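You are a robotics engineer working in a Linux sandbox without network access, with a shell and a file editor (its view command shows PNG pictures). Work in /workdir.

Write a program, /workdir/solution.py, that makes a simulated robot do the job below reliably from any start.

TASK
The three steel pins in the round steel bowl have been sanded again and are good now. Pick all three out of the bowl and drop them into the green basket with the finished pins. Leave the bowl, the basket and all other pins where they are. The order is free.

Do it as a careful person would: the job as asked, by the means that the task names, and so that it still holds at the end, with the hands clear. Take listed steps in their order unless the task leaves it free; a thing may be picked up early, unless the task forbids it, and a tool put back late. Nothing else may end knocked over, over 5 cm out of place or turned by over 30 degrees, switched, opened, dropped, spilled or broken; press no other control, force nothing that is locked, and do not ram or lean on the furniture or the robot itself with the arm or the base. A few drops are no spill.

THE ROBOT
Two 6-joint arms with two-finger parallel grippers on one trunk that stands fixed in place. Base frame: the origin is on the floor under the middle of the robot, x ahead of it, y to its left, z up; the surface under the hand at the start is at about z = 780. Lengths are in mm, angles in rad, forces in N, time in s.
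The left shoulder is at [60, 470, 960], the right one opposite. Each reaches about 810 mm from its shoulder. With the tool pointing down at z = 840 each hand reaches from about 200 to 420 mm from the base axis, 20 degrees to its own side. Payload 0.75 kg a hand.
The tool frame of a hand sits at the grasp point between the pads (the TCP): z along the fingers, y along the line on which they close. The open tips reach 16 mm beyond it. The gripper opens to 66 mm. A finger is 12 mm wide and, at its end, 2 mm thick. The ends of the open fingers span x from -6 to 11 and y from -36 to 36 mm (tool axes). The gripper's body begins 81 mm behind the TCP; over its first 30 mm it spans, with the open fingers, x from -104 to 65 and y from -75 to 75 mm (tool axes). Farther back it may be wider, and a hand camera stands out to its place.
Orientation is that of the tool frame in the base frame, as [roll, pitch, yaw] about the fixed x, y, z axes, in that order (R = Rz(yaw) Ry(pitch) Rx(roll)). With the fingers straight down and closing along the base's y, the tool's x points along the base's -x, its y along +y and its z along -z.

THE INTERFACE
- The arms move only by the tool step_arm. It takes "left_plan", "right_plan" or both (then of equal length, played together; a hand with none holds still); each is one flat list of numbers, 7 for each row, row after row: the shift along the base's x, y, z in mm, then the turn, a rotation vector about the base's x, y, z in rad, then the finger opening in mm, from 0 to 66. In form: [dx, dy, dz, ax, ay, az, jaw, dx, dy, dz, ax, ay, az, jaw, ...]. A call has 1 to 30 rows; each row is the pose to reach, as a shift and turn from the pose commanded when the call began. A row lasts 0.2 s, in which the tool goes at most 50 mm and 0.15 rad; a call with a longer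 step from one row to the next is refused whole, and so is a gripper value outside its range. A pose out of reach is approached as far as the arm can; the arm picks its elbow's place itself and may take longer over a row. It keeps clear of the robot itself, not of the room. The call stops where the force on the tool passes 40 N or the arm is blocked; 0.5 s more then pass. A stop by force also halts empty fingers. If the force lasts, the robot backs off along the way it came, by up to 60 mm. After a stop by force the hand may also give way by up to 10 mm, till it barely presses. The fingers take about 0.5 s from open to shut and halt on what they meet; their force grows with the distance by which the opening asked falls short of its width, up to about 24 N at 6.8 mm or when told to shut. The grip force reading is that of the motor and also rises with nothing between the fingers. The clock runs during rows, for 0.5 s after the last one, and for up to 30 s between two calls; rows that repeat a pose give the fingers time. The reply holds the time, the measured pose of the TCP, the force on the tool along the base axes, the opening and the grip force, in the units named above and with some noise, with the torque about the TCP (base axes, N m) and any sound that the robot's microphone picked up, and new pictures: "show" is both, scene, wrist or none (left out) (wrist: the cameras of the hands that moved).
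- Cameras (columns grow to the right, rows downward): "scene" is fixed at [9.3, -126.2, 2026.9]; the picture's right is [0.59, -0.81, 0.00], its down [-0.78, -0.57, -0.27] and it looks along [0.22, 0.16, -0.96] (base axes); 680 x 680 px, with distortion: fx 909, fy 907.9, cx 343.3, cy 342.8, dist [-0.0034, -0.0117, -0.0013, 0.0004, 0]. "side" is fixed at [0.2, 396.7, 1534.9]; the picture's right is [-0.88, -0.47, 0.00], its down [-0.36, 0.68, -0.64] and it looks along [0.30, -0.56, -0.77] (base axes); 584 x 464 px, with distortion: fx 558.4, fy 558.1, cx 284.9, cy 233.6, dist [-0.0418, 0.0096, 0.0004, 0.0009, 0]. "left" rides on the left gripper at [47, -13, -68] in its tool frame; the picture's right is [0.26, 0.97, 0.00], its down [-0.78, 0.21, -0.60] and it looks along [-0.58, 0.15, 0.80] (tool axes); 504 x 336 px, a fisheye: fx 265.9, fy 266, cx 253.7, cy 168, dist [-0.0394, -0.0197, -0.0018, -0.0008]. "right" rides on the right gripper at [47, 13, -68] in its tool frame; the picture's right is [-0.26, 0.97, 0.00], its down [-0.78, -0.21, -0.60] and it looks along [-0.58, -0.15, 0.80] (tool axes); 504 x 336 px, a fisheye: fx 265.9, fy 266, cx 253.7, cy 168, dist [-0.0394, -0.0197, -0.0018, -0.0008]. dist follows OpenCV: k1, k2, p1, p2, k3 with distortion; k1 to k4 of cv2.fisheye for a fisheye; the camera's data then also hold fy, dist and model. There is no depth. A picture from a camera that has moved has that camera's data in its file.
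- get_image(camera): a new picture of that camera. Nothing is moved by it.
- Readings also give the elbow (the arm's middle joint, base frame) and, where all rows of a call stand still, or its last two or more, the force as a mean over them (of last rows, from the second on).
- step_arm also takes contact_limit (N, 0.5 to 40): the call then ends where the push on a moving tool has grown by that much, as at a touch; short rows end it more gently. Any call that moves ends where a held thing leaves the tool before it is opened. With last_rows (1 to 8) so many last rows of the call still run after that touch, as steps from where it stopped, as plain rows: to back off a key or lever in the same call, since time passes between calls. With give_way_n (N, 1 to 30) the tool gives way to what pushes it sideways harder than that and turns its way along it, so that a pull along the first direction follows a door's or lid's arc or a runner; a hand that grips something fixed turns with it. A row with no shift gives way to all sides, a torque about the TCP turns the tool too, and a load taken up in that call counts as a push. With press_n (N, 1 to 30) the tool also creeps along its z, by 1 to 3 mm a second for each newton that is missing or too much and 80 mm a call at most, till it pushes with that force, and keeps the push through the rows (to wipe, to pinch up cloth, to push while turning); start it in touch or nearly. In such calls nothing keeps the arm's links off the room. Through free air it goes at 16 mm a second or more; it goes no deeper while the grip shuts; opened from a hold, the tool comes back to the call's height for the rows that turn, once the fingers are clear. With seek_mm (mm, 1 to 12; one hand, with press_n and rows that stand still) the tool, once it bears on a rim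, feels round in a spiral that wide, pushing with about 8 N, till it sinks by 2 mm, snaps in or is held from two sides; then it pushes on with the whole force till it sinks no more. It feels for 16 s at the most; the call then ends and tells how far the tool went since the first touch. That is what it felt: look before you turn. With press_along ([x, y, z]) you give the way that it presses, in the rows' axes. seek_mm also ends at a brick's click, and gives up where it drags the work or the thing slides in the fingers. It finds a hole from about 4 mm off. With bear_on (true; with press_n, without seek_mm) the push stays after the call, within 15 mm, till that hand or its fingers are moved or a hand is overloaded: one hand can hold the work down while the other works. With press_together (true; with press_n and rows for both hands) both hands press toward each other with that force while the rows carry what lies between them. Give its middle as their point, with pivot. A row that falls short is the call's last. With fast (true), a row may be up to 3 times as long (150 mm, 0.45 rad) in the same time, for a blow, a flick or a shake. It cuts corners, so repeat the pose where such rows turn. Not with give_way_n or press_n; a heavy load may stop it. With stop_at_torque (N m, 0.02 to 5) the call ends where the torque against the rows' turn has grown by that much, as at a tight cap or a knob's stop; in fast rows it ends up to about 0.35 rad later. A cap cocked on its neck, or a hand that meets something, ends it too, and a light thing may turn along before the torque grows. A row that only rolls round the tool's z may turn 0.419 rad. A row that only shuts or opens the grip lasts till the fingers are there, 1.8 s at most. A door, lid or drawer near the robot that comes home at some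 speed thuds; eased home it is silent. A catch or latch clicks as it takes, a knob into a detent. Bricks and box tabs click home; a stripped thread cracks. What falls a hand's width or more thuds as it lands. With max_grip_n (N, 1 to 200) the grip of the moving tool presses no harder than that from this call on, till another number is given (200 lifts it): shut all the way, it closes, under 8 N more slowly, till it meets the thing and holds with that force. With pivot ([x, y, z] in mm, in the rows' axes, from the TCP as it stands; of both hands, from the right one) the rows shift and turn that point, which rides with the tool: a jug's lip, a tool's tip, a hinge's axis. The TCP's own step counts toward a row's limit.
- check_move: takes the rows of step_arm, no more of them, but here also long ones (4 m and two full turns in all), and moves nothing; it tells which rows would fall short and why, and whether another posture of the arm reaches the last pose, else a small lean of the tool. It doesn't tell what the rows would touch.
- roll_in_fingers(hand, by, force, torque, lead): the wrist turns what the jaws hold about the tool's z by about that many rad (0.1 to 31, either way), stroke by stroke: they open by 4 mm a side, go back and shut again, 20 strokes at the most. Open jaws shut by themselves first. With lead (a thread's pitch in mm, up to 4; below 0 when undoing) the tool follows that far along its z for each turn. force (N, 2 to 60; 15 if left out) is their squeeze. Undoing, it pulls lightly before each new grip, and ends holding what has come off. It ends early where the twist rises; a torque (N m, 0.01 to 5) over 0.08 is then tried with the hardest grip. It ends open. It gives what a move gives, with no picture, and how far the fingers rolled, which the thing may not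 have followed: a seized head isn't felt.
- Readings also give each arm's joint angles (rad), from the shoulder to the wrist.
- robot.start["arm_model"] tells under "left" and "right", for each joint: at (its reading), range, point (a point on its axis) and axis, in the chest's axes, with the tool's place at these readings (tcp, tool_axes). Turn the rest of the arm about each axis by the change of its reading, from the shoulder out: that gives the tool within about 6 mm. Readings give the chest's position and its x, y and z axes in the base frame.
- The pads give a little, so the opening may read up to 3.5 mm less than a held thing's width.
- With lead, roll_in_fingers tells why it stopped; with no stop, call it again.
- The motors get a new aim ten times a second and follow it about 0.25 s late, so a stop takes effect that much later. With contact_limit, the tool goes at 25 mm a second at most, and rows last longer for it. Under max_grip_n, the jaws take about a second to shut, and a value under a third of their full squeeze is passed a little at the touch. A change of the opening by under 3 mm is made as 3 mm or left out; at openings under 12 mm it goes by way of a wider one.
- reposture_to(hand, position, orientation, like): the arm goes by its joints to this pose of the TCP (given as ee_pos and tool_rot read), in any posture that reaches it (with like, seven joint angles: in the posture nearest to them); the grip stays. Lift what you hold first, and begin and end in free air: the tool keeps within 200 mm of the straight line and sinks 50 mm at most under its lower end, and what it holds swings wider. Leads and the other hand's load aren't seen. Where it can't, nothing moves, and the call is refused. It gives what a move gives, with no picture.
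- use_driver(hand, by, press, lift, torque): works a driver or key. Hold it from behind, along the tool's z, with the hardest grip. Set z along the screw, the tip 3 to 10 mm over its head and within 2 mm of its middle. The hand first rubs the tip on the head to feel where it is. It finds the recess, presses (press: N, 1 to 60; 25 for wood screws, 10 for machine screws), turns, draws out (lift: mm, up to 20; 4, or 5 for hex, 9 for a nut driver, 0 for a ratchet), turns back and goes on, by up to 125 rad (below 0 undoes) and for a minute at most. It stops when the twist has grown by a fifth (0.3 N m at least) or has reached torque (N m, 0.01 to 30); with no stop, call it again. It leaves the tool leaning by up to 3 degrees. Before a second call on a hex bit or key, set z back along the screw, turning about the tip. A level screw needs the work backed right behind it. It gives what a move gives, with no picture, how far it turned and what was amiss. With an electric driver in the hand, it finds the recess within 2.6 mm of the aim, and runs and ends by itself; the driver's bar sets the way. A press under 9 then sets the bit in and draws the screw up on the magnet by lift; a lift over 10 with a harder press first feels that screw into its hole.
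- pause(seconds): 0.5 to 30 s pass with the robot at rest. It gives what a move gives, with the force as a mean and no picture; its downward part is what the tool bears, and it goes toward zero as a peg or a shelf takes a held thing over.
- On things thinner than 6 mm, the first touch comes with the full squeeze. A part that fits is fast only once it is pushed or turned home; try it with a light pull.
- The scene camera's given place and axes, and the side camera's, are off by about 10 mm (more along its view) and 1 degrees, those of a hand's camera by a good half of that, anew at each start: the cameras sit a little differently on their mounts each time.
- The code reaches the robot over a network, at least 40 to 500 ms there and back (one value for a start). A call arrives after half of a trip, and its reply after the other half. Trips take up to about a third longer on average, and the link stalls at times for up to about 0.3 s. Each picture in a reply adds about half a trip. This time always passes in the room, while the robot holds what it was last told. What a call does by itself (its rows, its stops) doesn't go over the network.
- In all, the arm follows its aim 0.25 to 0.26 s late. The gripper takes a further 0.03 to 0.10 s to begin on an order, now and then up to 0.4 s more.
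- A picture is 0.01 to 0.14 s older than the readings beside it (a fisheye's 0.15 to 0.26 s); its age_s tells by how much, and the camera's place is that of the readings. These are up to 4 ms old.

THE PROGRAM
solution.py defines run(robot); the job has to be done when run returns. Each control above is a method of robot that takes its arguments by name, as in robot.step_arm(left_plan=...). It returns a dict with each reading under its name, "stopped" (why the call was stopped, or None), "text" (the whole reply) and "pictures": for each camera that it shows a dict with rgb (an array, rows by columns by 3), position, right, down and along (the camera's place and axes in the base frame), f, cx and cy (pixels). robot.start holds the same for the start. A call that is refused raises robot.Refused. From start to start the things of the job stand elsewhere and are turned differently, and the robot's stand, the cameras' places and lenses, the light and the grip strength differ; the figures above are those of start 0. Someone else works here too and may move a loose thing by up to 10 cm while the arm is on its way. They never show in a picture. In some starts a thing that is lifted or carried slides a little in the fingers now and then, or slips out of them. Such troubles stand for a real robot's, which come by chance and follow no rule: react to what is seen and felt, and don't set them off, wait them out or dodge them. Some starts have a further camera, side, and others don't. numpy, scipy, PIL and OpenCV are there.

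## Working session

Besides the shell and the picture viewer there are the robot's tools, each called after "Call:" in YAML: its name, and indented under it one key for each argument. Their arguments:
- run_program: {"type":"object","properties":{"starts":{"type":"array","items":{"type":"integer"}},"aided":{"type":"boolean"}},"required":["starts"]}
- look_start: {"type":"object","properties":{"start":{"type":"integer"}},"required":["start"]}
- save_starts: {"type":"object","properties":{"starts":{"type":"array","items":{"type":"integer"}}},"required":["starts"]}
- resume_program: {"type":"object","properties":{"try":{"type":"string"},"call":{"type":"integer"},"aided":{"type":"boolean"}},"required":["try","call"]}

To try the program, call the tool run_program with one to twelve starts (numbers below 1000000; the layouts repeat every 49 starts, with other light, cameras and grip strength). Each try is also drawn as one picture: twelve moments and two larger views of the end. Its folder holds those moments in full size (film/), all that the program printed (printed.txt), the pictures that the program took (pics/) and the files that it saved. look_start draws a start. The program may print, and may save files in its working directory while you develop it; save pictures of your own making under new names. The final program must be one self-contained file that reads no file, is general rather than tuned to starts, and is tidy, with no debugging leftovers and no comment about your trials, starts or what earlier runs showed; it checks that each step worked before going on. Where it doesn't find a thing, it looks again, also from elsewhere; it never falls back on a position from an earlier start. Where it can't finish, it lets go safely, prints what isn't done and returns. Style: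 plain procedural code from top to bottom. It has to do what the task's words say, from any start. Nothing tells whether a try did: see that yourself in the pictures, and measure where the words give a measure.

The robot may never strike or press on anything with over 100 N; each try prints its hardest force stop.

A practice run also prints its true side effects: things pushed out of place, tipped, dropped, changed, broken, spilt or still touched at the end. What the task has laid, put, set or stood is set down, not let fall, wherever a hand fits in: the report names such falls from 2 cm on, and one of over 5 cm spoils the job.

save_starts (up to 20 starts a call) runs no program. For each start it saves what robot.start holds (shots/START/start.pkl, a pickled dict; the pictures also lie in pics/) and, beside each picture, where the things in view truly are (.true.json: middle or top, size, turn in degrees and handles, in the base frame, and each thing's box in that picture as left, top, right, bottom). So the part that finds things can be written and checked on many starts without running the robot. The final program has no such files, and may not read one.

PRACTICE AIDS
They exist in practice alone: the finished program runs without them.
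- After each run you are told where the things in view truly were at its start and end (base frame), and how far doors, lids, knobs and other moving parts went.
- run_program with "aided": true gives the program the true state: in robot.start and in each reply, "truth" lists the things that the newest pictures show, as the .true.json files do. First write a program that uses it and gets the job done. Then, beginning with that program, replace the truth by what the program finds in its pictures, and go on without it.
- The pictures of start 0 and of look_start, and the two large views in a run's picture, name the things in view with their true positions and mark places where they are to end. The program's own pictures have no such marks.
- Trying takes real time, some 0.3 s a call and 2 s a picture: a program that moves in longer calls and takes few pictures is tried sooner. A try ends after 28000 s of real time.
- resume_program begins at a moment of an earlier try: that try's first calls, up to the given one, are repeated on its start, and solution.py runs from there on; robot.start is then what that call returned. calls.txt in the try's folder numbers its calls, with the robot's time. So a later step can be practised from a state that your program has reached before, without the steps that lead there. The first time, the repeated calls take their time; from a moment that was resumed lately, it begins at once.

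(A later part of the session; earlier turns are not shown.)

Call:
run_program:
  starts: [196,199,200,201,205,214,220,223,231,233]

```text
start 196: the program ran to its end; ended at 127 s after 92 calls; force stops 0; side effects: none; picture: runs/022_start196/film.png
truly, at the start (base frame, mm): rejected pin middle [296.0, -102.0, 788.0], turned -82.0 degrees; green basket middle [371.0, 129.0, 817.0], turned 87.0 degrees; rejected pin middle [310.0, -107.0, 788.0], turned 95.0 degrees; rejected pin middle [324.0, -105.0, 788.0], turned -96.0 degrees; finished pin middle [351.0, 96.0, 787.0], turned 91.0 degrees; finished pin middle [379.0, 104.0, 787.0], turned 167.0 degrees; finished pin middle [366.0, 152.0, 787.0], turned 34.0 degrees; finished pin middle [387.0, 175.0, 787.0], turned -169.0 degrees; rough pin middle [392.0, -268.0, 796.0], turned -170.0 degrees; rough pin middle [389.0, -259.0, 795.0], turned -165.0 degrees; rough pin middle [415.0, -246.0, 800.0], turned -138.0 degrees; rough pin middle [357.0, -257.0, 788.0], turned -153.0 degrees; rough pin middle [403.0, -234.0, 793.0], turned 30.0 degrees; steel bowl middle [310.0, -105.0, 809.0], turned -90.0 degrees; rough pin middle [409.0, -258.0, 793.0], turned -72.0 degrees; rough pin middle [381.0, -270.0, 787.0], turned 20.0 degrees
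truly, at the end (base frame, mm): rejected pin middle [270.0, 87.0, 787.0], turned -113.0 degrees; green basket middle [371.0, 129.0, 817.0], turned 87.0 degrees; rejected pin middle [295.0, 88.0, 787.0], turned 65.0 degrees; rejected pin middle [314.0, 79.0, 787.0], turned -117.0 degrees; on-off key middle [289.0, 469.0, 817.0], slid to -0.0 (shut 0.0, open 2.0); tare key middle [282.0, 505.0, 817.0], slid to -0.0 (shut 0.0, open 2.0); sanding sponge middle [305.0, -372.0, 793.0]; parts scale middle [342.0, 537.0, 802.0], turned -80.0 degrees; rough pin middle [390.0, -381.0, 784.0], turned 125.0 degrees; rough pin middle [371.0, -343.0, 784.0], turned 83.0 degrees; rough pin middle [388.0, -365.0, 784.0], turned -47.0 degrees; rough pin middle [393.0, -353.0, 784.0], turned 128.0 degrees; rough pin middle [429.0, -435.0, 784.0], turned 35.0 degrees; rough pin middle [418.0, -380.0, 784.0], turned 59.0 degrees; rough pin middle [415.0, -368.0, 784.0], turned 47.0 degrees; rough pin middle [412.0, -344.0, 784.0], turned 80.0 degrees
truly, parts that move: on-off key slides from 0 (shut) to 2 (open) mm: -0 at the start, -0 to -0 on the way, -0 at the end; tare key slides from 0 (shut) to 2 (open) mm: -0 at the start, -0 to -0 on the way, -0 at the end
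Done: all three pins are in the basket.

start 199: the program ran to its end; ended at 170 s after 92 calls; force stops 0; side effects: none; picture: runs/022_start199/film.png
truly, at the start (base frame, mm): rejected pin middle [296.0, -52.0, 788.0], turned -82.0 degrees; green basket middle [508.0, 218.0, 817.0], turned -85.0 degrees; rejected pin middle [310.0, -57.0, 788.0], turned 95.0 degrees; rejected pin middle [324.0, -55.0, 788.0], turned -96.0 degrees; steel bowl middle [310.0, -55.0, 809.0], turned -90.0 degrees; rough pin middle [366.0, -125.0, 784.0], turned -156.0 degrees; rough pin middle [403.0, -184.0, 793.0], turned 30.0 degrees; rough pin middle [415.0, -195.0, 800.0], turned -138.0 degrees; rough pin middle [352.0, -191.0, 784.0], turned 62.0 degrees; rough pin middle [389.0, -209.0, 795.0], turned -165.0 degrees; rough pin middle [357.0, -207.0, 788.0], turned -153.0 degrees; rough pin middle [402.0, -162.0, 784.0], turned 36.0 degrees; rough pin middle [443.0, -152.0, 797.0], turned 99.0 degrees; rough pin middle [388.0, -186.0, 784.0], turned -9.0 degrees; rough pin middle [393.0, -218.0, 796.0], turned -170.0 degrees; rough pin middle [412.0, -191.0, 792.0], turned 56.0 degrees
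truly, at the end (base frame, mm): rejected pin middle [400.0, 163.0, 787.0], turned -118.0 degrees; green basket middle [508.0, 218.0, 817.0], turned -85.0 degrees; rejected pin middle [426.0, 173.0, 787.0], turned 61.0 degrees; rejected pin middle [441.0, 169.0, 787.0], turned -120.0 degrees; on-off key middle [289.0, 519.0, 817.0], slid to -0.0 (shut 0.0, open 2.0); tare key middle [282.0, 555.0, 817.0], slid to -0.0 (shut 0.0, open 2.0); sanding sponge middle [305.0, -322.0, 793.0]; parts scale middle [342.0, 587.0, 802.0], turned -80.0 degrees; rough pin middle [390.0, -331.0, 784.0], turned 125.0 degrees; rough pin middle [429.0, -385.0, 784.0], turned 35.0 degrees; rough pin middle [388.0, -315.0, 784.0], turned -47.0 degrees; pink rag middle [359.0, -590.0, 783.0], its own corners [[305.0, -546.0, 781.0], [303.0, -551.0, 783.0], [304.0, -553.0, 784.0], [307.0, -548.0, 787.0]], 27% lying open; rough pin middle [371.0, -293.0, 784.0], turned 83.0 degrees; rough pin middle [418.0, -329.0, 784.0], turned 59.0 degrees; rough pin middle [393.0, -303.0, 784.0], turned 128.0 degrees; rough pin middle [415.0, -318.0, 784.0], turned 47.0 degrees
truly, parts that move: on-off key slides from 0 (shut) to 2 (open) mm: -0 at the start, -0 to -0 on the way, -0 at the end; tare key slides from 0 (shut) to 2 (open) mm: -0 at the start, -0 to -0 on the way, -0 at the end
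Done: all three pins are in the basket.

start 200: the program ran to its end; ended at 128 s after 90 calls; force stops 0; side effects: none; picture: runs/022_start200/film.png
truly, at the start (base frame, mm): rejected pin middle [296.0, -152.0, 788.0], turned -82.0 degrees; green basket middle [420.0, 71.0, 817.0], turned -94.0 degrees; rejected pin middle [310.0, -157.0, 788.0], turned 95.0 degrees; rejected pin middle [324.0, -155.0, 788.0], turned -96.0 degrees; finished pin middle [403.0, 25.0, 787.0], turned 10.0 degrees; finished pin middle [412.0, 96.0, 787.0], turned -14.0 degrees; finished pin middle [425.0, 48.0, 787.0], turned -147.0 degrees; finished pin middle [440.0, 104.0, 787.0], turned -90.0 degrees; steel bowl middle [310.0, -155.0, 809.0], turned -90.0 degrees; rough pin middle [389.0, -309.0, 795.0], turned -165.0 degrees; rough pin middle [357.0, -307.0, 788.0], turned -153.0 degrees; rough pin middle [392.0, -318.0, 796.0], turned -170.0 degrees; rough pin middle [352.0, -291.0, 784.0], turned 62.0 degrees; rough pin middle [415.0, -296.0, 800.0], turned -138.0 degrees; rough pin middle [403.0, -284.0, 793.0], turned 30.0 degrees; rough pin middle [360.0, -319.0, 784.0], turned -146.0 degrees
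truly, at the end (base frame, mm): rejected pin middle [350.0, 41.0, 787.0], turned -122.0 degrees; green basket middle [420.0, 71.0, 817.0], turned -94.0 degrees; rejected pin middle [380.0, 35.0, 787.0], turned 61.0 degrees; rejected pin middle [328.0, 43.0, 787.0], turned -119.0 degrees; tare key middle [282.0, 455.0, 817.0], slid to -0.0 (shut 0.0, open 2.0); on-off key middle [289.0, 419.0, 817.0], slid to -0.0 (shut 0.0, open 2.0); sanding sponge middle [305.0, -422.0, 793.0]; parts scale middle [342.0, 487.0, 802.0], turned -80.0 degrees; rough pin middle [371.0, -393.0, 784.0], turned 83.0 degrees; rough pin middle [388.0, -415.0, 784.0], turned -47.0 degrees; rough pin middle [390.0, -431.0, 784.0], turned 125.0 degrees; rough pin middle [393.0, -403.0, 784.0], turned 128.0 degrees; rough pin middle [398.0, -379.0, 784.0], turned -161.0 degrees; rough pin middle [389.0, -360.0, 784.0], turned -79.0 degrees; rough pin middle [415.0, -418.0, 784.0], turned 47.0 degrees; rough pin middle [377.0, -339.0, 784.0], turned 9.0 degrees
truly, parts that move: tare key slides from 0 (shut) to 2 (open) mm: -0 at the start, -0 to -0 on the way, -0 at the end; on-off key slides from 0 (shut) to 2 (open) mm: -0 at the start, -0 to -0 on the way, -0 at the end
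Done: all three pins are in the basket.

start 201: the program ran to its end; ended at 140 s after 92 calls; force stops 0; side effects: none; picture: runs/022_start201/film.png
truly, at the start (base frame, mm): rejected pin middle [296.0, -102.0, 788.0], turned -82.0 degrees; green basket middle [462.0, 121.0, 817.0], turned 90.0 degrees; rejected pin middle [310.0, -107.0, 788.0], turned 95.0 degrees; rejected pin middle [324.0, -105.0, 788.0], turned -96.0 degrees; steel bowl middle [310.0, -105.0, 809.0], turned -90.0 degrees; rough pin middle [366.0, -175.0, 784.0], turned -156.0 degrees; finished pin middle [444.0, 87.0, 787.0], turned 94.0 degrees; rough pin middle [352.0, -241.0, 784.0], turned 62.0 degrees; finished pin middle [456.0, 143.0, 787.0], turned 37.0 degrees; rough pin middle [357.0, -257.0, 788.0], turned -153.0 degrees; rough pin middle [403.0, -234.0, 793.0], turned 30.0 degrees; rough pin middle [402.0, -212.0, 784.0], turned 36.0 degrees; rough pin middle [389.0, -259.0, 795.0], turned -165.0 degrees; finished pin middle [471.0, 97.0, 787.0], turned 170.0 degrees; rough pin middle [388.0, -236.0, 784.0], turned -9.0 degrees; rough pin middle [415.0, -246.0, 800.0], turned -138.0 degrees
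truly, at the end (base frame, mm): rejected pin middle [360.0, 83.0, 787.0], turned -120.0 degrees; green basket middle [462.0, 121.0, 817.0], turned 90.0 degrees; rejected pin middle [379.0, 84.0, 787.0], turned 58.0 degrees; rejected pin middle [399.0, 85.0, 787.0], turned -123.0 degrees; on-off key middle [289.0, 469.0, 817.0], slid to -0.0 (shut 0.0, open 2.0); tare key middle [282.0, 505.0, 817.0], slid to -0.0 (shut 0.0, open 2.0); sanding sponge middle [305.0, -372.0, 793.0]; parts scale middle [342.0, 537.0, 802.0], turned -80.0 degrees; rough pin middle [390.0, -381.0, 784.0], turned 125.0 degrees; rough pin middle [388.0, -365.0, 784.0], turned -47.0 degrees; rough pin middle [371.0, -343.0, 784.0], turned 83.0 degrees; rough pin middle [393.0, -353.0, 784.0], turned 128.0 degrees; rough pin middle [429.0, -435.0, 784.0], turned 35.0 degrees; rough pin middle [418.0, -380.0, 784.0], turned 59.0 degrees; rough pin middle [415.0, -368.0, 784.0], turned 47.0 degrees; rough pin middle [412.0, -344.0, 784.0], turned 80.0 degrees
truly, parts that move: on-off key slides from 0 (shut) to 2 (open) mm: -0 at the start, -0 to -0 on the way, -0 at the end; tare key slides from 0 (shut) to 2 (open) mm: -0 at the start, -0 to -0 on the way, -0 at the end
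Done: all three pins are in the basket.

start 205: the program ran to its end; ended at 169 s after 92 calls; force stops 0; side effects: none; picture: runs/022_start205/film.png
truly, at the start (base frame, mm): rejected pin middle [346.0, -102.0, 788.0], turned -82.0 degrees; green basket middle [527.0, 161.0, 817.0], turned 91.0 degrees; rejected pin middle [360.0, -107.0, 788.0], turned 95.0 degrees; rejected pin middle [374.0, -105.0, 788.0], turned -96.0 degrees; rough pin middle [443.0, -268.0, 796.0], turned -170.0 degrees; rough pin middle [439.0, -259.0, 795.0], turned -165.0 degrees; rough pin middle [465.0, -245.0, 800.0], turned -138.0 degrees; rough pin middle [472.0, -258.0, 797.0], turned -93.0 degrees; rough pin middle [459.0, -258.0, 793.0], turned -72.0 degrees; rough pin middle [407.0, -257.0, 788.0], turned -153.0 degrees; rough pin middle [478.0, -249.0, 798.0], turned 120.0 degrees; rough pin middle [453.0, -234.0, 793.0], turned 30.0 degrees; rough pin middle [443.0, -263.0, 789.0], turned 113.0 degrees; rough pin middle [431.0, -270.0, 787.0], turned 20.0 degrees; rough pin middle [462.0, -241.0, 792.0], turned 56.0 degrees; rough pin middle [444.0, -299.0, 789.0], turned -104.0 degrees
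truly, at the end (base frame, mm): rejected pin middle [421.0, 122.0, 787.0], turned -122.0 degrees; green basket middle [527.0, 161.0, 817.0], turned 91.0 degrees; rejected pin middle [458.0, 111.0, 787.0], turned 55.0 degrees; rejected pin middle [438.0, 111.0, 787.0], turned -124.0 degrees; on-off key middle [339.0, 469.0, 817.0], slid to -0.0 (shut 0.0, open 2.0); tare key middle [332.0, 505.0, 817.0], slid to -0.0 (shut 0.0, open 2.0); sanding sponge middle [355.0, -372.0, 793.0]; parts scale middle [392.0, 537.0, 802.0], turned -80.0 degrees; rough pin middle [421.0, -343.0, 784.0], turned 83.0 degrees; rough pin middle [440.0, -381.0, 784.0], turned 125.0 degrees; rough pin middle [438.0, -365.0, 784.0], turned -47.0 degrees; rough pin middle [443.0, -353.0, 784.0], turned 128.0 degrees; rough pin middle [468.0, -379.0, 784.0], turned 59.0 degrees; rough pin middle [479.0, -435.0, 784.0], turned 35.0 degrees; rough pin middle [465.0, -368.0, 784.0], turned 47.0 degrees; rough pin middle [448.0, -329.0, 784.0], turned -161.0 degrees
truly, parts that move: on-off key slides from 0 (shut) to 2 (open) mm: -0 at the start, -0 to -0 on the way, -0 at the end; tare key slides from 0 (shut) to 2 (open) mm: -0 at the start, -0 to -0 on the way, -0 at the end
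Done: all three pins are in the basket.

start 214: the program ran to its end; ended at 139 s after 92 calls; force stops 0; side effects: none; picture: runs/022_start214/film.png
truly, at the start (base frame, mm): rejected pin middle [296.0, -102.0, 788.0], turned -82.0 degrees; green basket middle [358.0, 193.0, 817.0], turned 15.0 degrees; rejected pin middle [310.0, -107.0, 788.0], turned 95.0 degrees; rejected pin middle [324.0, -105.0, 788.0], turned -96.0 degrees; steel bowl middle [310.0, -105.0, 809.0], turned -90.0 degrees; rough pin middle [366.0, -175.0, 784.0], turned -156.0 degrees; finished pin middle [337.0, 178.0, 787.0], turned 95.0 degrees; rough pin middle [403.0, -234.0, 793.0], turned 30.0 degrees; rough pin middle [402.0, -212.0, 784.0], turned 36.0 degrees; rough pin middle [352.0, -241.0, 784.0], turned 62.0 degrees; rough pin middle [443.0, -202.0, 797.0], turned 99.0 degrees; rough pin middle [415.0, -245.0, 800.0], turned -138.0 degrees; open pin bag middle [558.0, -119.0, 881.0]; rough pin middle [357.0, -257.0, 788.0], turned -153.0 degrees; rough pin middle [389.0, -259.0, 795.0], turned -165.0 degrees; rough pin middle [388.0, -236.0, 784.0], turned -9.0 degrees
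truly, at the end (base frame, mm): rejected pin middle [346.0, 77.0, 787.0], turned -119.0 degrees; green basket middle [358.0, 193.0, 817.0], turned 15.0 degrees; rejected pin middle [382.0, 90.0, 787.0], turned 59.0 degrees; rejected pin middle [339.0, 108.0, 787.0], turned -117.0 degrees; on-off key middle [289.0, 469.0, 817.0], slid to -0.0 (shut 0.0, open 2.0); tare key middle [282.0, 505.0, 817.0], slid to -0.0 (shut 0.0, open 2.0); sanding sponge middle [305.0, -372.0, 793.0]; parts scale middle [342.0, 537.0, 802.0], turned -80.0 degrees; rough pin middle [390.0, -381.0, 784.0], turned 125.0 degrees; rough pin middle [371.0, -343.0, 784.0], turned 83.0 degrees; rough pin middle [388.0, -365.0, 784.0], turned -47.0 degrees; rough pin middle [393.0, -353.0, 784.0], turned 128.0 degrees; rough pin middle [429.0, -435.0, 784.0], turned 35.0 degrees; rough pin middle [418.0, -379.0, 784.0], turned 59.0 degrees; rough pin middle [415.0, -368.0, 784.0], turned 47.0 degrees; rough pin middle [412.0, -344.0, 784.0], turned 80.0 degrees
truly, parts that move: on-off key slides from 0 (shut) to 2 (open) mm: -0 at the start, -0 to -0 on the way, -0 at the end; tare key slides from 0 (shut) to 2 (open) mm: -0 at the start, -0 to -0 on the way, -0 at the end
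Done: all three pins are in the basket.

start 220: the program ran to its end; ended at 157 s after 92 calls; force stops 0; side effects: none; picture: runs/022_start220/film.png
truly, at the start (base frame, mm): rejected pin middle [296.0, -52.0, 788.0], turned -82.0 degrees; green basket middle [378.0, 262.0, 817.0], turned 1.0 degrees; rejected pin middle [310.0, -57.0, 788.0], turned 95.0 degrees; rejected pin middle [324.0, -55.0, 788.0], turned -96.0 degrees; steel bowl middle [310.0, -55.0, 809.0], turned -90.0 degrees; rough pin middle [366.0, -125.0, 784.0], turned -156.0 degrees; rough pin middle [403.0, -184.0, 793.0], turned 30.0 degrees; rough pin middle [415.0, -195.0, 800.0], turned -138.0 degrees; rough pin middle [389.0, -209.0, 795.0], turned -165.0 degrees; rough pin middle [352.0, -191.0, 784.0], turned 62.0 degrees; rough pin middle [402.0, -162.0, 784.0], turned 36.0 degrees; rough pin middle [443.0, -152.0, 797.0], turned 99.0 degrees; rough pin middle [357.0, -207.0, 788.0], turned -153.0 degrees; rough pin middle [388.0, -186.0, 784.0], turned -9.0 degrees; rough pin middle [412.0, -191.0, 792.0], turned 56.0 degrees; rough pin middle [393.0, -218.0, 796.0], turned -170.0 degrees
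truly, at the end (base frame, mm): rejected pin middle [340.0, 158.0, 787.0], turned -116.0 degrees; green basket middle [378.0, 262.0, 817.0], turned 1.0 degrees; rejected pin middle [381.0, 143.0, 787.0], turned 61.0 degrees; rejected pin middle [361.0, 152.0, 787.0], turned -118.0 degrees; on-off key middle [289.0, 519.0, 817.0], slid to -0.0 (shut 0.0, open 2.0); tare key middle [282.0, 555.0, 817.0], slid to -0.0 (shut 0.0, open 2.0); sanding sponge middle [305.0, -322.0, 793.0]; parts scale middle [342.0, 587.0, 802.0], turned -80.0 degrees; rough pin middle [390.0, -331.0, 784.0], turned 125.0 degrees; rough pin middle [429.0, -385.0, 784.0], turned 35.0 degrees; pink rag middle [359.0, -590.0, 783.0], its own corners [[305.0, -546.0, 781.0], [303.0, -551.0, 783.0], [304.0, -553.0, 784.0], [307.0, -548.0, 787.0]], 27% lying open; rough pin middle [388.0, -315.0, 784.0], turned -47.0 degrees; finished pin middle [344.0, 280.0, 787.0], turned 5.0 degrees; rough pin middle [371.0, -293.0, 784.0], turned 83.0 degrees; rough pin middle [418.0, -329.0, 784.0], turned 59.0 degrees; rough pin middle [393.0, -303.0, 784.0], turned 128.0 degrees
truly, parts that move: on-off key slides from 0 (shut) to 2 (open) mm: -0 at the start, -0 to -0 on the way, -0 at the end; tare key slides from 0 (shut) to 2 (open) mm: -0 at the start, -0 to -0 on the way, -0 at the end
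Done: all three pins are in the basket.

start 223: the program ran to its end; ended at 137 s after 94 calls; force stops 0; side effects: none; picture: runs/022_start223/film.png
truly, at the start (base frame, mm): rejected pin middle [396.0, -102.0, 788.0], turned -82.0 degrees; green basket middle [583.0, 148.0, 817.0], turned -84.0 degrees; rejected pin middle [410.0, -107.0, 788.0], turned 95.0 degrees; rejected pin middle [424.0, -105.0, 788.0], turned -96.0 degrees; steel bowl middle [410.0, -105.0, 809.0], turned -90.0 degrees; rough pin middle [466.0, -175.0, 784.0], turned -156.0 degrees; rough pin middle [452.0, -241.0, 784.0], turned 62.0 degrees; rough pin middle [457.0, -257.0, 788.0], turned -153.0 degrees; rough pin middle [460.0, -269.0, 784.0], turned -146.0 degrees; rough pin middle [476.0, -254.0, 784.0], turned -32.0 degrees; rough pin middle [489.0, -259.0, 795.0], turned -165.0 degrees; rough pin middle [488.0, -236.0, 784.0], turned -9.0 degrees; rough pin middle [503.0, -234.0, 793.0], turned 30.0 degrees; rough pin middle [502.0, -212.0, 784.0], turned 36.0 degrees; rough pin middle [481.0, -270.0, 787.0], turned 20.0 degrees; rough pin middle [493.0, -268.0, 796.0], turned -170.0 degrees
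truly, at the end (base frame, mm): rejected pin middle [470.0, 80.0, 787.0], turned -126.0 degrees; green basket middle [583.0, 148.0, 817.0], turned -84.0 degrees; rejected pin middle [499.0, 84.0, 787.0], turned 52.0 degrees; rejected pin middle [470.0, 117.0, 787.0], turned -125.0 degrees; on-off key middle [389.0, 469.0, 817.0], slid to -0.0 (shut 0.0, open 2.0); tare key middle [382.0, 505.0, 817.0], slid to -0.0 (shut 0.0, open 2.0); sanding sponge middle [405.0, -372.0, 793.0]; parts scale middle [442.0, 537.0, 802.0], turned -80.0 degrees; rough pin middle [471.0, -343.0, 784.0], turned 83.0 degrees; rough pin middle [490.0, -381.0, 784.0], turned 125.0 degrees; rough pin middle [488.0, -365.0, 784.0], turned -47.0 degrees; rough pin middle [493.0, -353.0, 784.0], turned 128.0 degrees; rough pin middle [518.0, -379.0, 784.0], turned 59.0 degrees; rough pin middle [515.0, -368.0, 784.0], turned 47.0 degrees; rough pin middle [529.0, -435.0, 784.0], turned 35.0 degrees; rough pin middle [498.0, -329.0, 784.0], turned -161.0 degrees
truly, parts that move: on-off key slides from 0 (shut) to 2 (open) mm: -0 at the start, -0 to -0 on the way, -0 at the end; tare key slides from 0 (shut) to 2 (open) mm: -0 at the start, -0 to -0 on the way, -0 at the end
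Done: all three pins are in the basket.

start 231: the program ran to its end; ended at 141 s after 91 calls; force stops 0; side effects: none; picture: runs/022_start231/film.png
truly, at the start (base frame, mm): rejected pin middle [296.0, -152.0, 788.0], turned -82.0 degrees; green basket middle [375.0, 80.0, 817.0], turned 88.0 degrees; rejected pin middle [310.0, -157.0, 788.0], turned 95.0 degrees; rejected pin middle [324.0, -155.0, 788.0], turned -96.0 degrees; finished pin middle [356.0, 47.0, 787.0], turned 92.0 degrees; finished pin middle [383.0, 56.0, 787.0], turned 168.0 degrees; finished pin middle [370.0, 102.0, 787.0], turned 34.0 degrees; steel bowl middle [310.0, -155.0, 809.0], turned -90.0 degrees; finished pin middle [391.0, 126.0, 787.0], turned -169.0 degrees; rough pin middle [366.0, -225.0, 784.0], turned -156.0 degrees; open pin bag middle [558.0, -169.0, 881.0]; bagged pin middle [527.0, -134.0, 784.0], turned 67.0 degrees; bagged pin middle [535.0, -142.0, 795.0], turned 111.0 degrees; rough pin middle [352.0, -291.0, 784.0], turned 62.0 degrees; rough pin middle [443.0, -231.0, 784.0], turned -47.0 degrees; rough pin middle [357.0, -307.0, 788.0], turned -153.0 degrees
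truly, at the end (base frame, mm): rejected pin middle [282.0, 45.0, 787.0], turned -113.0 degrees; green basket middle [375.0, 80.0, 817.0], turned 88.0 degrees; rejected pin middle [325.0, 34.0, 787.0], turned 63.0 degrees; rejected pin middle [306.0, 44.0, 787.0], turned -115.0 degrees; tare key middle [282.0, 455.0, 817.0], slid to -0.0 (shut 0.0, open 2.0); on-off key middle [289.0, 419.0, 817.0], slid to -0.0 (shut 0.0, open 2.0); sanding sponge middle [305.0, -422.0, 793.0]; parts scale middle [342.0, 487.0, 802.0], turned -80.0 degrees; rough pin middle [371.0, -393.0, 784.0], turned 83.0 degrees; rough pin middle [388.0, -415.0, 784.0], turned -47.0 degrees; rough pin middle [390.0, -431.0, 784.0], turned 125.0 degrees; rough pin middle [393.0, -403.0, 784.0], turned 128.0 degrees; rough pin middle [398.0, -379.0, 784.0], turned -161.0 degrees; rough pin middle [415.0, -418.0, 784.0], turned 47.0 degrees; rough pin middle [389.0, -360.0, 784.0], turned -79.0 degrees; rough pin middle [418.0, -430.0, 784.0], turned 59.0 degrees
truly, parts that move: tare key slides from 0 (shut) to 2 (open) mm: -0 at the start, -0 to -0 on the way, -0 at the end; on-off key slides from 0 (shut) to 2 (open) mm: -0 at the start, -0 to -0 on the way, -0 at the end
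Done: all three pins are in the basket.

start 233: the program ran to its end; ended at 137 s after 92 calls; force stops 0; side effects: none; picture: runs/022_start233/film.png
truly, at the start (base frame, mm): rejected pin middle [296.0, -102.0, 788.0], turned -82.0 degrees; green basket middle [435.0, 205.0, 817.0], turned 177.0 degrees; rejected pin middle [310.0, -107.0, 788.0], turned 95.0 degrees; rejected pin middle [324.0, -105.0, 788.0], turned -96.0 degrees; steel bowl middle [310.0, -105.0, 809.0], turned -90.0 degrees; rough pin middle [366.0, -175.0, 784.0], turned -156.0 degrees; finished pin middle [389.0, 222.0, 787.0], turned -80.0 degrees; finished pin middle [412.0, 200.0, 787.0], turned 123.0 degrees; rough pin middle [352.0, -241.0, 784.0], turned 62.0 degrees; rough pin middle [357.0, -257.0, 788.0], turned -153.0 degrees; rough pin middle [402.0, -212.0, 784.0], turned 36.0 degrees; rough pin middle [403.0, -234.0, 793.0], turned 30.0 degrees; rough pin middle [388.0, -236.0, 784.0], turned -9.0 degrees; rough pin middle [389.0, -259.0, 795.0], turned -165.0 degrees; open pin bag middle [558.0, -119.0, 881.0]; rough pin middle [415.0, -246.0, 800.0], turned -138.0 degrees
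truly, at the end (base frame, mm): rejected pin middle [391.0, 110.0, 787.0], turned -122.0 degrees; green basket middle [435.0, 205.0, 817.0], turned 177.0 degrees; rejected pin middle [435.0, 115.0, 787.0], turned 56.0 degrees; rejected pin middle [411.0, 111.0, 787.0], turned -123.0 degrees; on-off key middle [289.0, 469.0, 817.0], slid to -0.0 (shut 0.0, open 2.0); tare key middle [282.0, 505.0, 817.0], slid to -0.0 (shut 0.0, open 2.0); sanding sponge middle [305.0, -372.0, 793.0]; parts scale middle [342.0, 537.0, 802.0], turned -80.0 degrees; rough pin middle [390.0, -381.0, 784.0], turned 125.0 degrees; rough pin middle [371.0, -343.0, 784.0], turned 83.0 degrees; rough pin middle [388.0, -365.0, 784.0], turned -47.0 degrees; rough pin middle [393.0, -353.0, 784.0], turned 128.0 degrees; rough pin middle [429.0, -435.0, 784.0], turned 35.0 degrees; rough pin middle [418.0, -380.0, 784.0], turned 59.0 degrees; rough pin middle [415.0, -368.0, 784.0], turned 47.0 degrees; rough pin middle [412.0, -344.0, 784.0], turned 80.0 degrees
truly, parts that move: on-off key slides from 0 (shut) to 2 (open) mm: -0 at the start, -0 to -0 on the way, -0 at the end; tare key slides from 0 (shut) to 2 (open) mm: -0 at the start, -0 to -0 on the way, -0 at the end
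Done: all three pins are in the basket.
```

```bash
cd /workdir && ls && ls src tools && cat tools/final.sh && cat tools/spots.py && grep -n "def plan_drop" -A75 src/*.py
```

```text
final_v1.py
final_v2.py
old
pics
runs
shots
solution.py
src
src_before_marks
start0
tools
view
src:
a_head.py
b_see.py
c_arm.py
d_job.py

tools:
bask.pkl
bask1.py
bask2.py
bask3.py
bask_data.py
blind.py
blind2.py
brief.sh
cam.py
devwrap.py
diff1.py
drag.py
drag2.py
e1.py
e2.py
e3.py
e4.py
explib.py
feat.py
final.sh
fing.pkl
fing.py
hook_lay.py
hook_move.py
hook_slip.py
hook_watch.py
kin.py
margins.py
mont.py
onbar.py
onbar2.py
onbar3.py
pins1.py
pins2.py
pins3.py
pins4.py
pins5.py
pins6.py
pins7.py
pinviews.pkl
rechk.py
rim.py
see.py
spots.py
strays.pkl
#!/bin/bash
cd /workdir && cat src/[a-d]_*.py | grep -vE '^\s*note\(' | sed 's/"angle": fit.x\[2\] \/ 150, "match": -fit.fun}/"angle": fit.x[2] \/ 150}/' > solution.py
import pickle,numpy as np
L=pickle.load(open('/workdir/runs/020_start174/log.pkl','rb'))
class R: start=L[0][3]
B=[(371,129,87),(375,80,88),(402,127,94),(462,121,90),(484,116,87),(435,205,177),(378,262,1),(358,193,15),(527,161,91),(512,209,90),(508,218,-85),(552,164,-90),(583,148,-84),(524,248,88)]
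for b in B:
    line=str(b)
    for f in ('final_v1.py','final_v2.py'):
        G={}; exec(open('/workdir/'+f).read(),G); arm=G['new_arm'](R,'right')
        a=np.radians(b[2]+90); basket={'centre':np.array([b[0],b[1],852.]),'angle':a}
        fin=[{'centre':basket['centre']+G['level_offset'](u,v,a)*s,'angle':0.} for u,v in ((20,33),(5,-23),(-8,24),(-16,-46)) for s in (1,)]
        site={'bowl':np.array([310,-105,835.5]),'basket':basket,'lying':list(fin)}; line+=' |'
        for k in range(3):
            tip,axes=G['plan_drop'](arm,site); site['lying'].append({'centre':tip,'angle':G['outward'](arm,tip)}); o=tip-basket['centre']
            line+=' (%d,%d) h%d t%d f%d'%(abs(o@G['direction'](a)),abs(o@G['direction'](a+np.pi/2)),tip[2]-783,np.degrees(np.arccos(-axes[2,2])),min(G['flat_distance'](tip,p['centre']) for p in fin))
    print(line)
src/d_job.py:250:def plan_drop(arm, site):
src/d_job.py-251-    """The lowest pose over the first free spot of the basket in which the hand touches nothing, or None."""
src/d_job.py-252-    basket = site["basket"]
src/d_job.py-253-    hand = hand_points(20.0)
src/d_job.py-254-    for spot in drop_spots(arm, basket)[:150]:
src/d_job.py-255-        heading = outward(arm, spot)
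src/d_job.py-256-        length = spot + level_offset([-PIN_HALF_LENGTH, 0, PIN_HALF_LENGTH], 0, heading)
src/d_job.py-257-        if any(distance_to_pin(length, pin).min() < 20 for pin in site["lying"]):
src/d_job.py-258-            continue
src/d_job.py-259-        for height in np.arange(30.0, 150.0, 3.0):
src/d_job.py-260-            tip = spot + (height - BASKET_DEPTH) * UP
src/d_job.py-261-            axes = reaching_axes(arm, tip, heading)
src/d_job.py-262-            if within_reach(arm, tip, axes) and room_round(tip + hand @ axes.T, site) >= 10:
src/d_job.py-263-                return tip, axes
src/d_job.py-264-    return None
src/d_job.py-265-
src/d_job.py-266-
src/d_job.py-267-# ---------------------------------------------------------------- the job
src/d_job.py-268-
src/d_job.py-269-def lower_onto(arm, grasp, press):
src/d_job.py-270-    """Steer the fingertips down on both sides of the pin, to its floor; press is how much deeper to feel for that."""
src/d_job.py-271-    back = grasp["axes"][:, 2] / grasp["axes"][2, 2]
src/d_job.py-272-
src/d_job.py-273-    def state():
src/d_job.py-274-        offset = tip_pose(arm)[0] - grasp["tip"]
src/d_job.py-275-        return offset[2], offset[2] * back - offset
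src/d_job.py-276-
src/d_job.py-277-    arm["jaw"] = grasp["jaw"]
src/d_job.py-278-    for _ in range(14):
src/d_job.py-279-        height, error = state()
src/d_job.py-280-        note("steer", error @ direction(grasp["heading"]), error @ direction(grasp["heading"] + np.pi / 2), height)
src/d_job.py-281-        if height < 13.5 and abs(error @ grasp["axes"][:, 1]) < 0.9 and np.linalg.norm(error) < 2.2:
src/d_job.py-282-            break
src/d_job.py-283-        sink = np.clip(height - 11.0, 0, 12)
src/d_job.py-284-        if not steer(arm, error - sink * back * FLAT, sink):
src/d_job.py-285-            return False
src/d_job.py-286-    for goal in (3.5, 0.5 - press, 0.0):
src/d_job.py-287-        height, error = state()
src/d_job.py-288-        note("down", error @ direction(grasp["heading"]), error @ direction(grasp["heading"] + np.pi / 2), height)
src/d_job.py-289-        if goal == 0 and height < 1.8:
src/d_job.py-290-            break
src/d_job.py-291-        if np.linalg.norm(error) > 4 or not steer(arm, 0.6 * error - (height - goal) * back * FLAT, height - goal):
src/d_job.py-292-            return False
src/d_job.py-293-    note("floor", state()[0], arm["reading"]["right_contact_force"])
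src/d_job.py-294-    shift(arm, 7 * UP, rest=1)      # takes the weight off the floor, so that the fingers don't drag the bowl
src/d_job.py-295-    note("eased", state()[0], arm["reading"]["right_contact_force"])
src/d_job.py-296-    return state()[0] < 5.5
src/d_job.py-297-
src/d_job.py-298-
src/d_job.py-299-def pick(arm, site, pins, misses):
src/d_job.py-300-    """Take hold of the pin that is easiest to grasp. True where the shut fingers hold it."""
src/d_job.py-301-    grasps = [plan_grasp(arm, pin, pins, site, pin.get("bar", ())) for pin in pins]
src/d_job.py-302-    grasps = [grasp for grasp in grasps if grasp and grasp["room"] > (1 if "bar" in grasp["pin"] else -6)]
src/d_job.py-303-    if not grasps:
src/d_job.py-304-        return False
src/d_job.py-305-    grasp = sorted(grasps, key=lambda grasp: -grasp["merit"])[misses % len(grasps)]
src/d_job.py-306-    pin, axes = grasp["pin"], grasp["axes"]
src/d_job.py-307-    bar, back = pin.get("bar", ()), axes[:, 2] / axes[2, 2]
src/d_job.py-308-    arm["jaw"] = 36.0
src/d_job.py-309-    hover = grasp["tip"] + 32 * back - 4 * direction(grasp["heading"])
src/d_job.py-310-    while room_round(hover + hand_points(arm["jaw"]) @ axes.T, site, bar) < 5:
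src/d_job.py-311-        hover = hover + 4 * back
src/d_job.py-312-    above = hover + max(CLEAR_Z - 25 - hover[2], 0) * back
src/d_job.py-313-    if not (go(arm, above, axes) and go(arm, hover, axes, pace=15.0, rest=1)):
src/d_job.py-314-        return False
src/d_job.py-315-    seen = find_again(hand_view(arm, shoot(arm)), pin, 8, 0.3)
src/d_job.py-316-    if seen is None:
src/d_job.py-317-        return False
src/d_job.py-318-    note("refind", seen["centre"] - pin["centre"], np.degrees(seen["angle"] - pin["angle"]), seen["match"], hover[2] - grasp["tip"][2])
src/d_job.py-319-    grasp["tip"] = grasp["tip"] + seen["centre"] - pin["centre"]
src/d_job.py-320-    if not lower_onto(arm, grasp, 4.0 if "bar" in pin else min(misses, 4.0)):
src/d_job.py-321-        return False
src/d_job.py-322-    set_jaw(arm, 0.0, rest=2)
src/d_job.py-323-    note("shut", opening(arm), tip_pose(arm)[0][2] - grasp["tip"][2], grasp["jaw"], grasp["room"], np.degrees(np.arccos(-axes[2, 2])))
src/d_job.py-324-    if opening(arm) > 7.5 and misses < 3:   # two pins, or a head
src/d_job.py-325-        set_jaw(arm, grasp["jaw"], rest=2)
```

```bash
cd /workdir && sed -n 205,265p src/d_job.py && sed -n 325,460p src/d_job.py && python3 tools/spots.py 2>&1 | tail -20
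```

```text
    bowl, basket = site["bowl"], site["basket"]
    bowl_inset = BOWL_RADIUS - np.linalg.norm((points - bowl) * FLAT, axis=1)
    room = min(wall_room(bowl_inset, points[:, 2] - bowl[2], BOWL_WALL),
               wall_room(inset_of(points, basket), points[:, 2] - basket["centre"][2], BASKET_WALL))
    if len(bar):
        room = min(room, np.maximum(cdist(points[:, :2], bar[:, :2]).min(1) - 3, points[:, 2] - bar[0, 2]).min())
    return room


def plan_grasp(arm, pin, neighbours, site, bar):
    """The grasp across the pin's shank that leaves the fingers the most room, or None."""
    heading = outward(arm, pin["centre"])
    heading += (pin["angle"] - heading + np.pi / 2) % np.pi - np.pi / 2
    along, across = direction(heading), direction(heading + np.pi / 2)
    grasps = []
    for slide, left, right in product((0.0, -4.0, 4.0), (5.5, 7.5, 9.0), (5.5, 7.5, 9.0)):
        middle = pin["centre"] + slide * along - PIN_AXIS_HEIGHT * UP
        ends = middle + level_offset([-5, 0, 5] * 2, [left + 0.5] * 3 + [-right - 0.5] * 3, heading)
        gaps = [distance_to_pin(ends, other).min() - 3.5 for other in neighbours if other is not pin]
        play = min(left - 3, right - 3, *gaps)
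        hand = hand_points(left + right)
        for roll, pitch in np.radians(list(product((0, -7, 7, -14, 14, -21, 21), (0, -15, 15, -30, 30)))):
            axes = turn(roll * along + pitch * across) @ down_axes(heading)
            points = hand @ axes.T
            tip = middle + (left - right) / 2 * across - points[:, 2].min() * UP
            if within_reach(arm, tip, axes):
                room = room_round(tip + points, site, bar)
                merit = min(play, room) + 0.05 * (left + right) - 0.2 * abs(slide) - 5 * np.hypot(roll, pitch)
                grasps.append({"pin": pin, "tip": tip, "axes": axes, "heading": heading, "jaw": left + right,
                               "room": room, "merit": merit})
                if room >= play:
                    break
    return max(grasps, key=lambda grasp: grasp["merit"], default=None)


def drop_spots(arm, basket):
    """Places over the basket's floor, at the height of its rim; first those in easy reach and away from the wall."""
    x, y = square(BASKET_HALF[0], 5.0)
    inside = basket_inset(x, y) >= 58
    spots = basket["centre"] + level_offset(x[inside], y[inside], basket["angle"])
    distance = np.linalg.norm(spots - arm["shoulder"], axis=1)
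    effort = distance + 3 * np.maximum(distance - EASY_REACH, 0)
    return spots[np.argsort(effort - 2.5 * np.minimum(inset_of(spots, basket), 78))]


def plan_drop(arm, site):
    """The lowest pose over the first free spot of the basket in which the hand touches nothing, or None."""
    basket = site["basket"]
    hand = hand_points(20.0)
    for spot in drop_spots(arm, basket)[:150]:
        heading = outward(arm, spot)
        length = spot + level_offset([-PIN_HALF_LENGTH, 0, PIN_HALF_LENGTH], 0, heading)
        if any(distance_to_pin(length, pin).min() < 20 for pin in site["lying"]):
            continue
        for height in np.arange(30.0, 150.0, 3.0):
            tip = spot + (height - BASKET_DEPTH) * UP
            axes = reaching_axes(arm, tip, heading)
            if within_reach(arm, tip, axes) and room_round(tip + hand @ axes.T, site) >= 10:
                return tip, axes
    return None

        set_jaw(arm, grasp["jaw"], rest=2)
    return holds_pin(arm)


def deliver(arm, site):
    """Carry the held pin over the basket and drop it in. True where it was let go there."""
    for _ in range(3):
        pose = plan_drop(arm, site)
        if pose is None:
            return False
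        tip, axes = pose
        above, heading = np.r_[tip[:2], max(CLEAR_Z, tip[2] + 30)], outward(arm, tip)
        if not (travel(arm, above, heading) and holds_pin(arm)):
            return False
        views = fixed_views(arm)
        basket = seek_basket(views, site["bowl"])
        if basket is None:      # the arm hides it: look again with the hand out of the way
            over_bowl(arm, site["bowl"])
            views = fixed_views(arm)
            basket = seek_basket(views, site["bowl"]) or site["basket"]
            if not travel(arm, above, heading):
                return False
        note("recheck", basket["centre"] - site["basket"]["centre"], np.degrees(basket["angle"] - site["basket"]["angle"]), inset_of(tip, basket) - inset_of(tip, site["basket"]))
        if flat_distance(basket["centre"], site["basket"]["centre"]) > 12 or skew(basket, site["basket"]) > 0.08:
            site["basket"], site["lying"] = basket, seek_basket_pins(arm, views, basket, 0)
            continue
        go(arm, tip, axes, pace=12.0, rest=1)
        note("release", tip - basket["centre"] + BASKET_DEPTH * UP, tip_pose(arm)[0] - tip, np.degrees(np.arccos(-axes[2, 2])), arm["reading"]["right_contact_force"])
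        released = holds_pin(arm) and inset_of(tip_pose(arm)[0], basket) > 35
        if released:
            set_jaw(arm, 20.0, rest=2)
        go(arm, above + 25 * UP, reaching_axes(arm, above + 25 * UP, heading), pace=14.0)
        note("risen", tip_pose(arm)[0] - above)
        return released
    return False


def put_back(arm, site):
    """Lay the held pin back into the bowl."""
    over_bowl(arm, site["bowl"])
    seen = bowl_in_shot(arm, shoot(arm), site["bowl"])
    bowl = site["bowl"] if seen is None else seen
    over_bowl(arm, bowl)
    tip = bowl - (BOWL_DEPTH - 14) * UP
    go(arm, tip, reaching_axes(arm, tip, outward(arm, bowl)), pace=12.0, rest=1)
    set_jaw(arm, 16.0, rest=2)


def move_pins(arm):
    """Move the pins one by one. Gives how many are seen in the basket, and why it ended where that is too few."""
    site = {"bowl": calibrate(arm), "pushed": np.zeros(3)}
    if site["bowl"] is None:
        return 0, "the bowl was not found"
    views = fixed_views(arm)
    finished, landed, dropped, misses, marks = None, 0, 0, 0, []
    for tries_left in range(14, -1, -1):
        site["basket"] = seek_basket(chain(views, lookouts(arm)), site["bowl"])
        if site["basket"] is None:
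            return landed, "the basket was not found"
        site["lying"] = seek_basket_pins(arm, views, site["basket"], 1 if finished is None else finished + dropped)
        finished = len(site["lying"]) if finished is None else finished
        landed = len(site["lying"]) - finished
        note("count", finished, landed, dropped, misses, site["pushed"])
        if min(dropped, landed) >= PIN_COUNT:
            return landed, ""
        pins = seek_bowl_pins(arm, site)
        if pins is None:
            return landed, "the bowl was not found again"
        if not pins and landed < PIN_COUNT:
            pins = seek_lost_pins(arm, site, marks)
        if not pins:
            return landed, "the bowl is empty and no lost pin is in sight"
        if plan_drop(arm, site) is None:
            return landed, "the basket is out of reach"
        if tries_left == 0 or misses > 5 or np.linalg.norm(site["pushed"]) > 35:
            break
        if pick(arm, site, pins, misses) and deliver(arm, site):
            dropped, misses = dropped + 1, 0
        else:
            misses += 1
        place = tip_pose(arm)[0]
        if holds_pin(arm):
            put_back(arm, site)
        park(arm)
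        before, views = views, fixed_views(arm)
        if misses:
            marks = fresh_marks(before, views, place, site) + marks
    return landed, "a pin could not be grasped and carried"


def run(robot):
    park(new_arm(robot, "left"))
    arm = new_arm(robot, "right")
    landed, reason = move_pins(arm)
    park(arm)
    if landed >= PIN_COUNT:
        print("Done: all three pins are in the basket.")
    else:
        print(f"Not done: {max(landed, 0)} of {PIN_COUNT} pins are seen in the basket; {reason}.")
Traceback (most recent call last):
  File "/workdir/tools/spots.py", line 13, in <module>
    tip,axes=G['plan_drop'](arm,site); site['lying'].append({'centre':tip,'angle':G['outward'](arm,tip)}); o=tip-basket['centre']
    ^^^^^^^^
TypeError: cannot unpack non-iterable NoneType object
```

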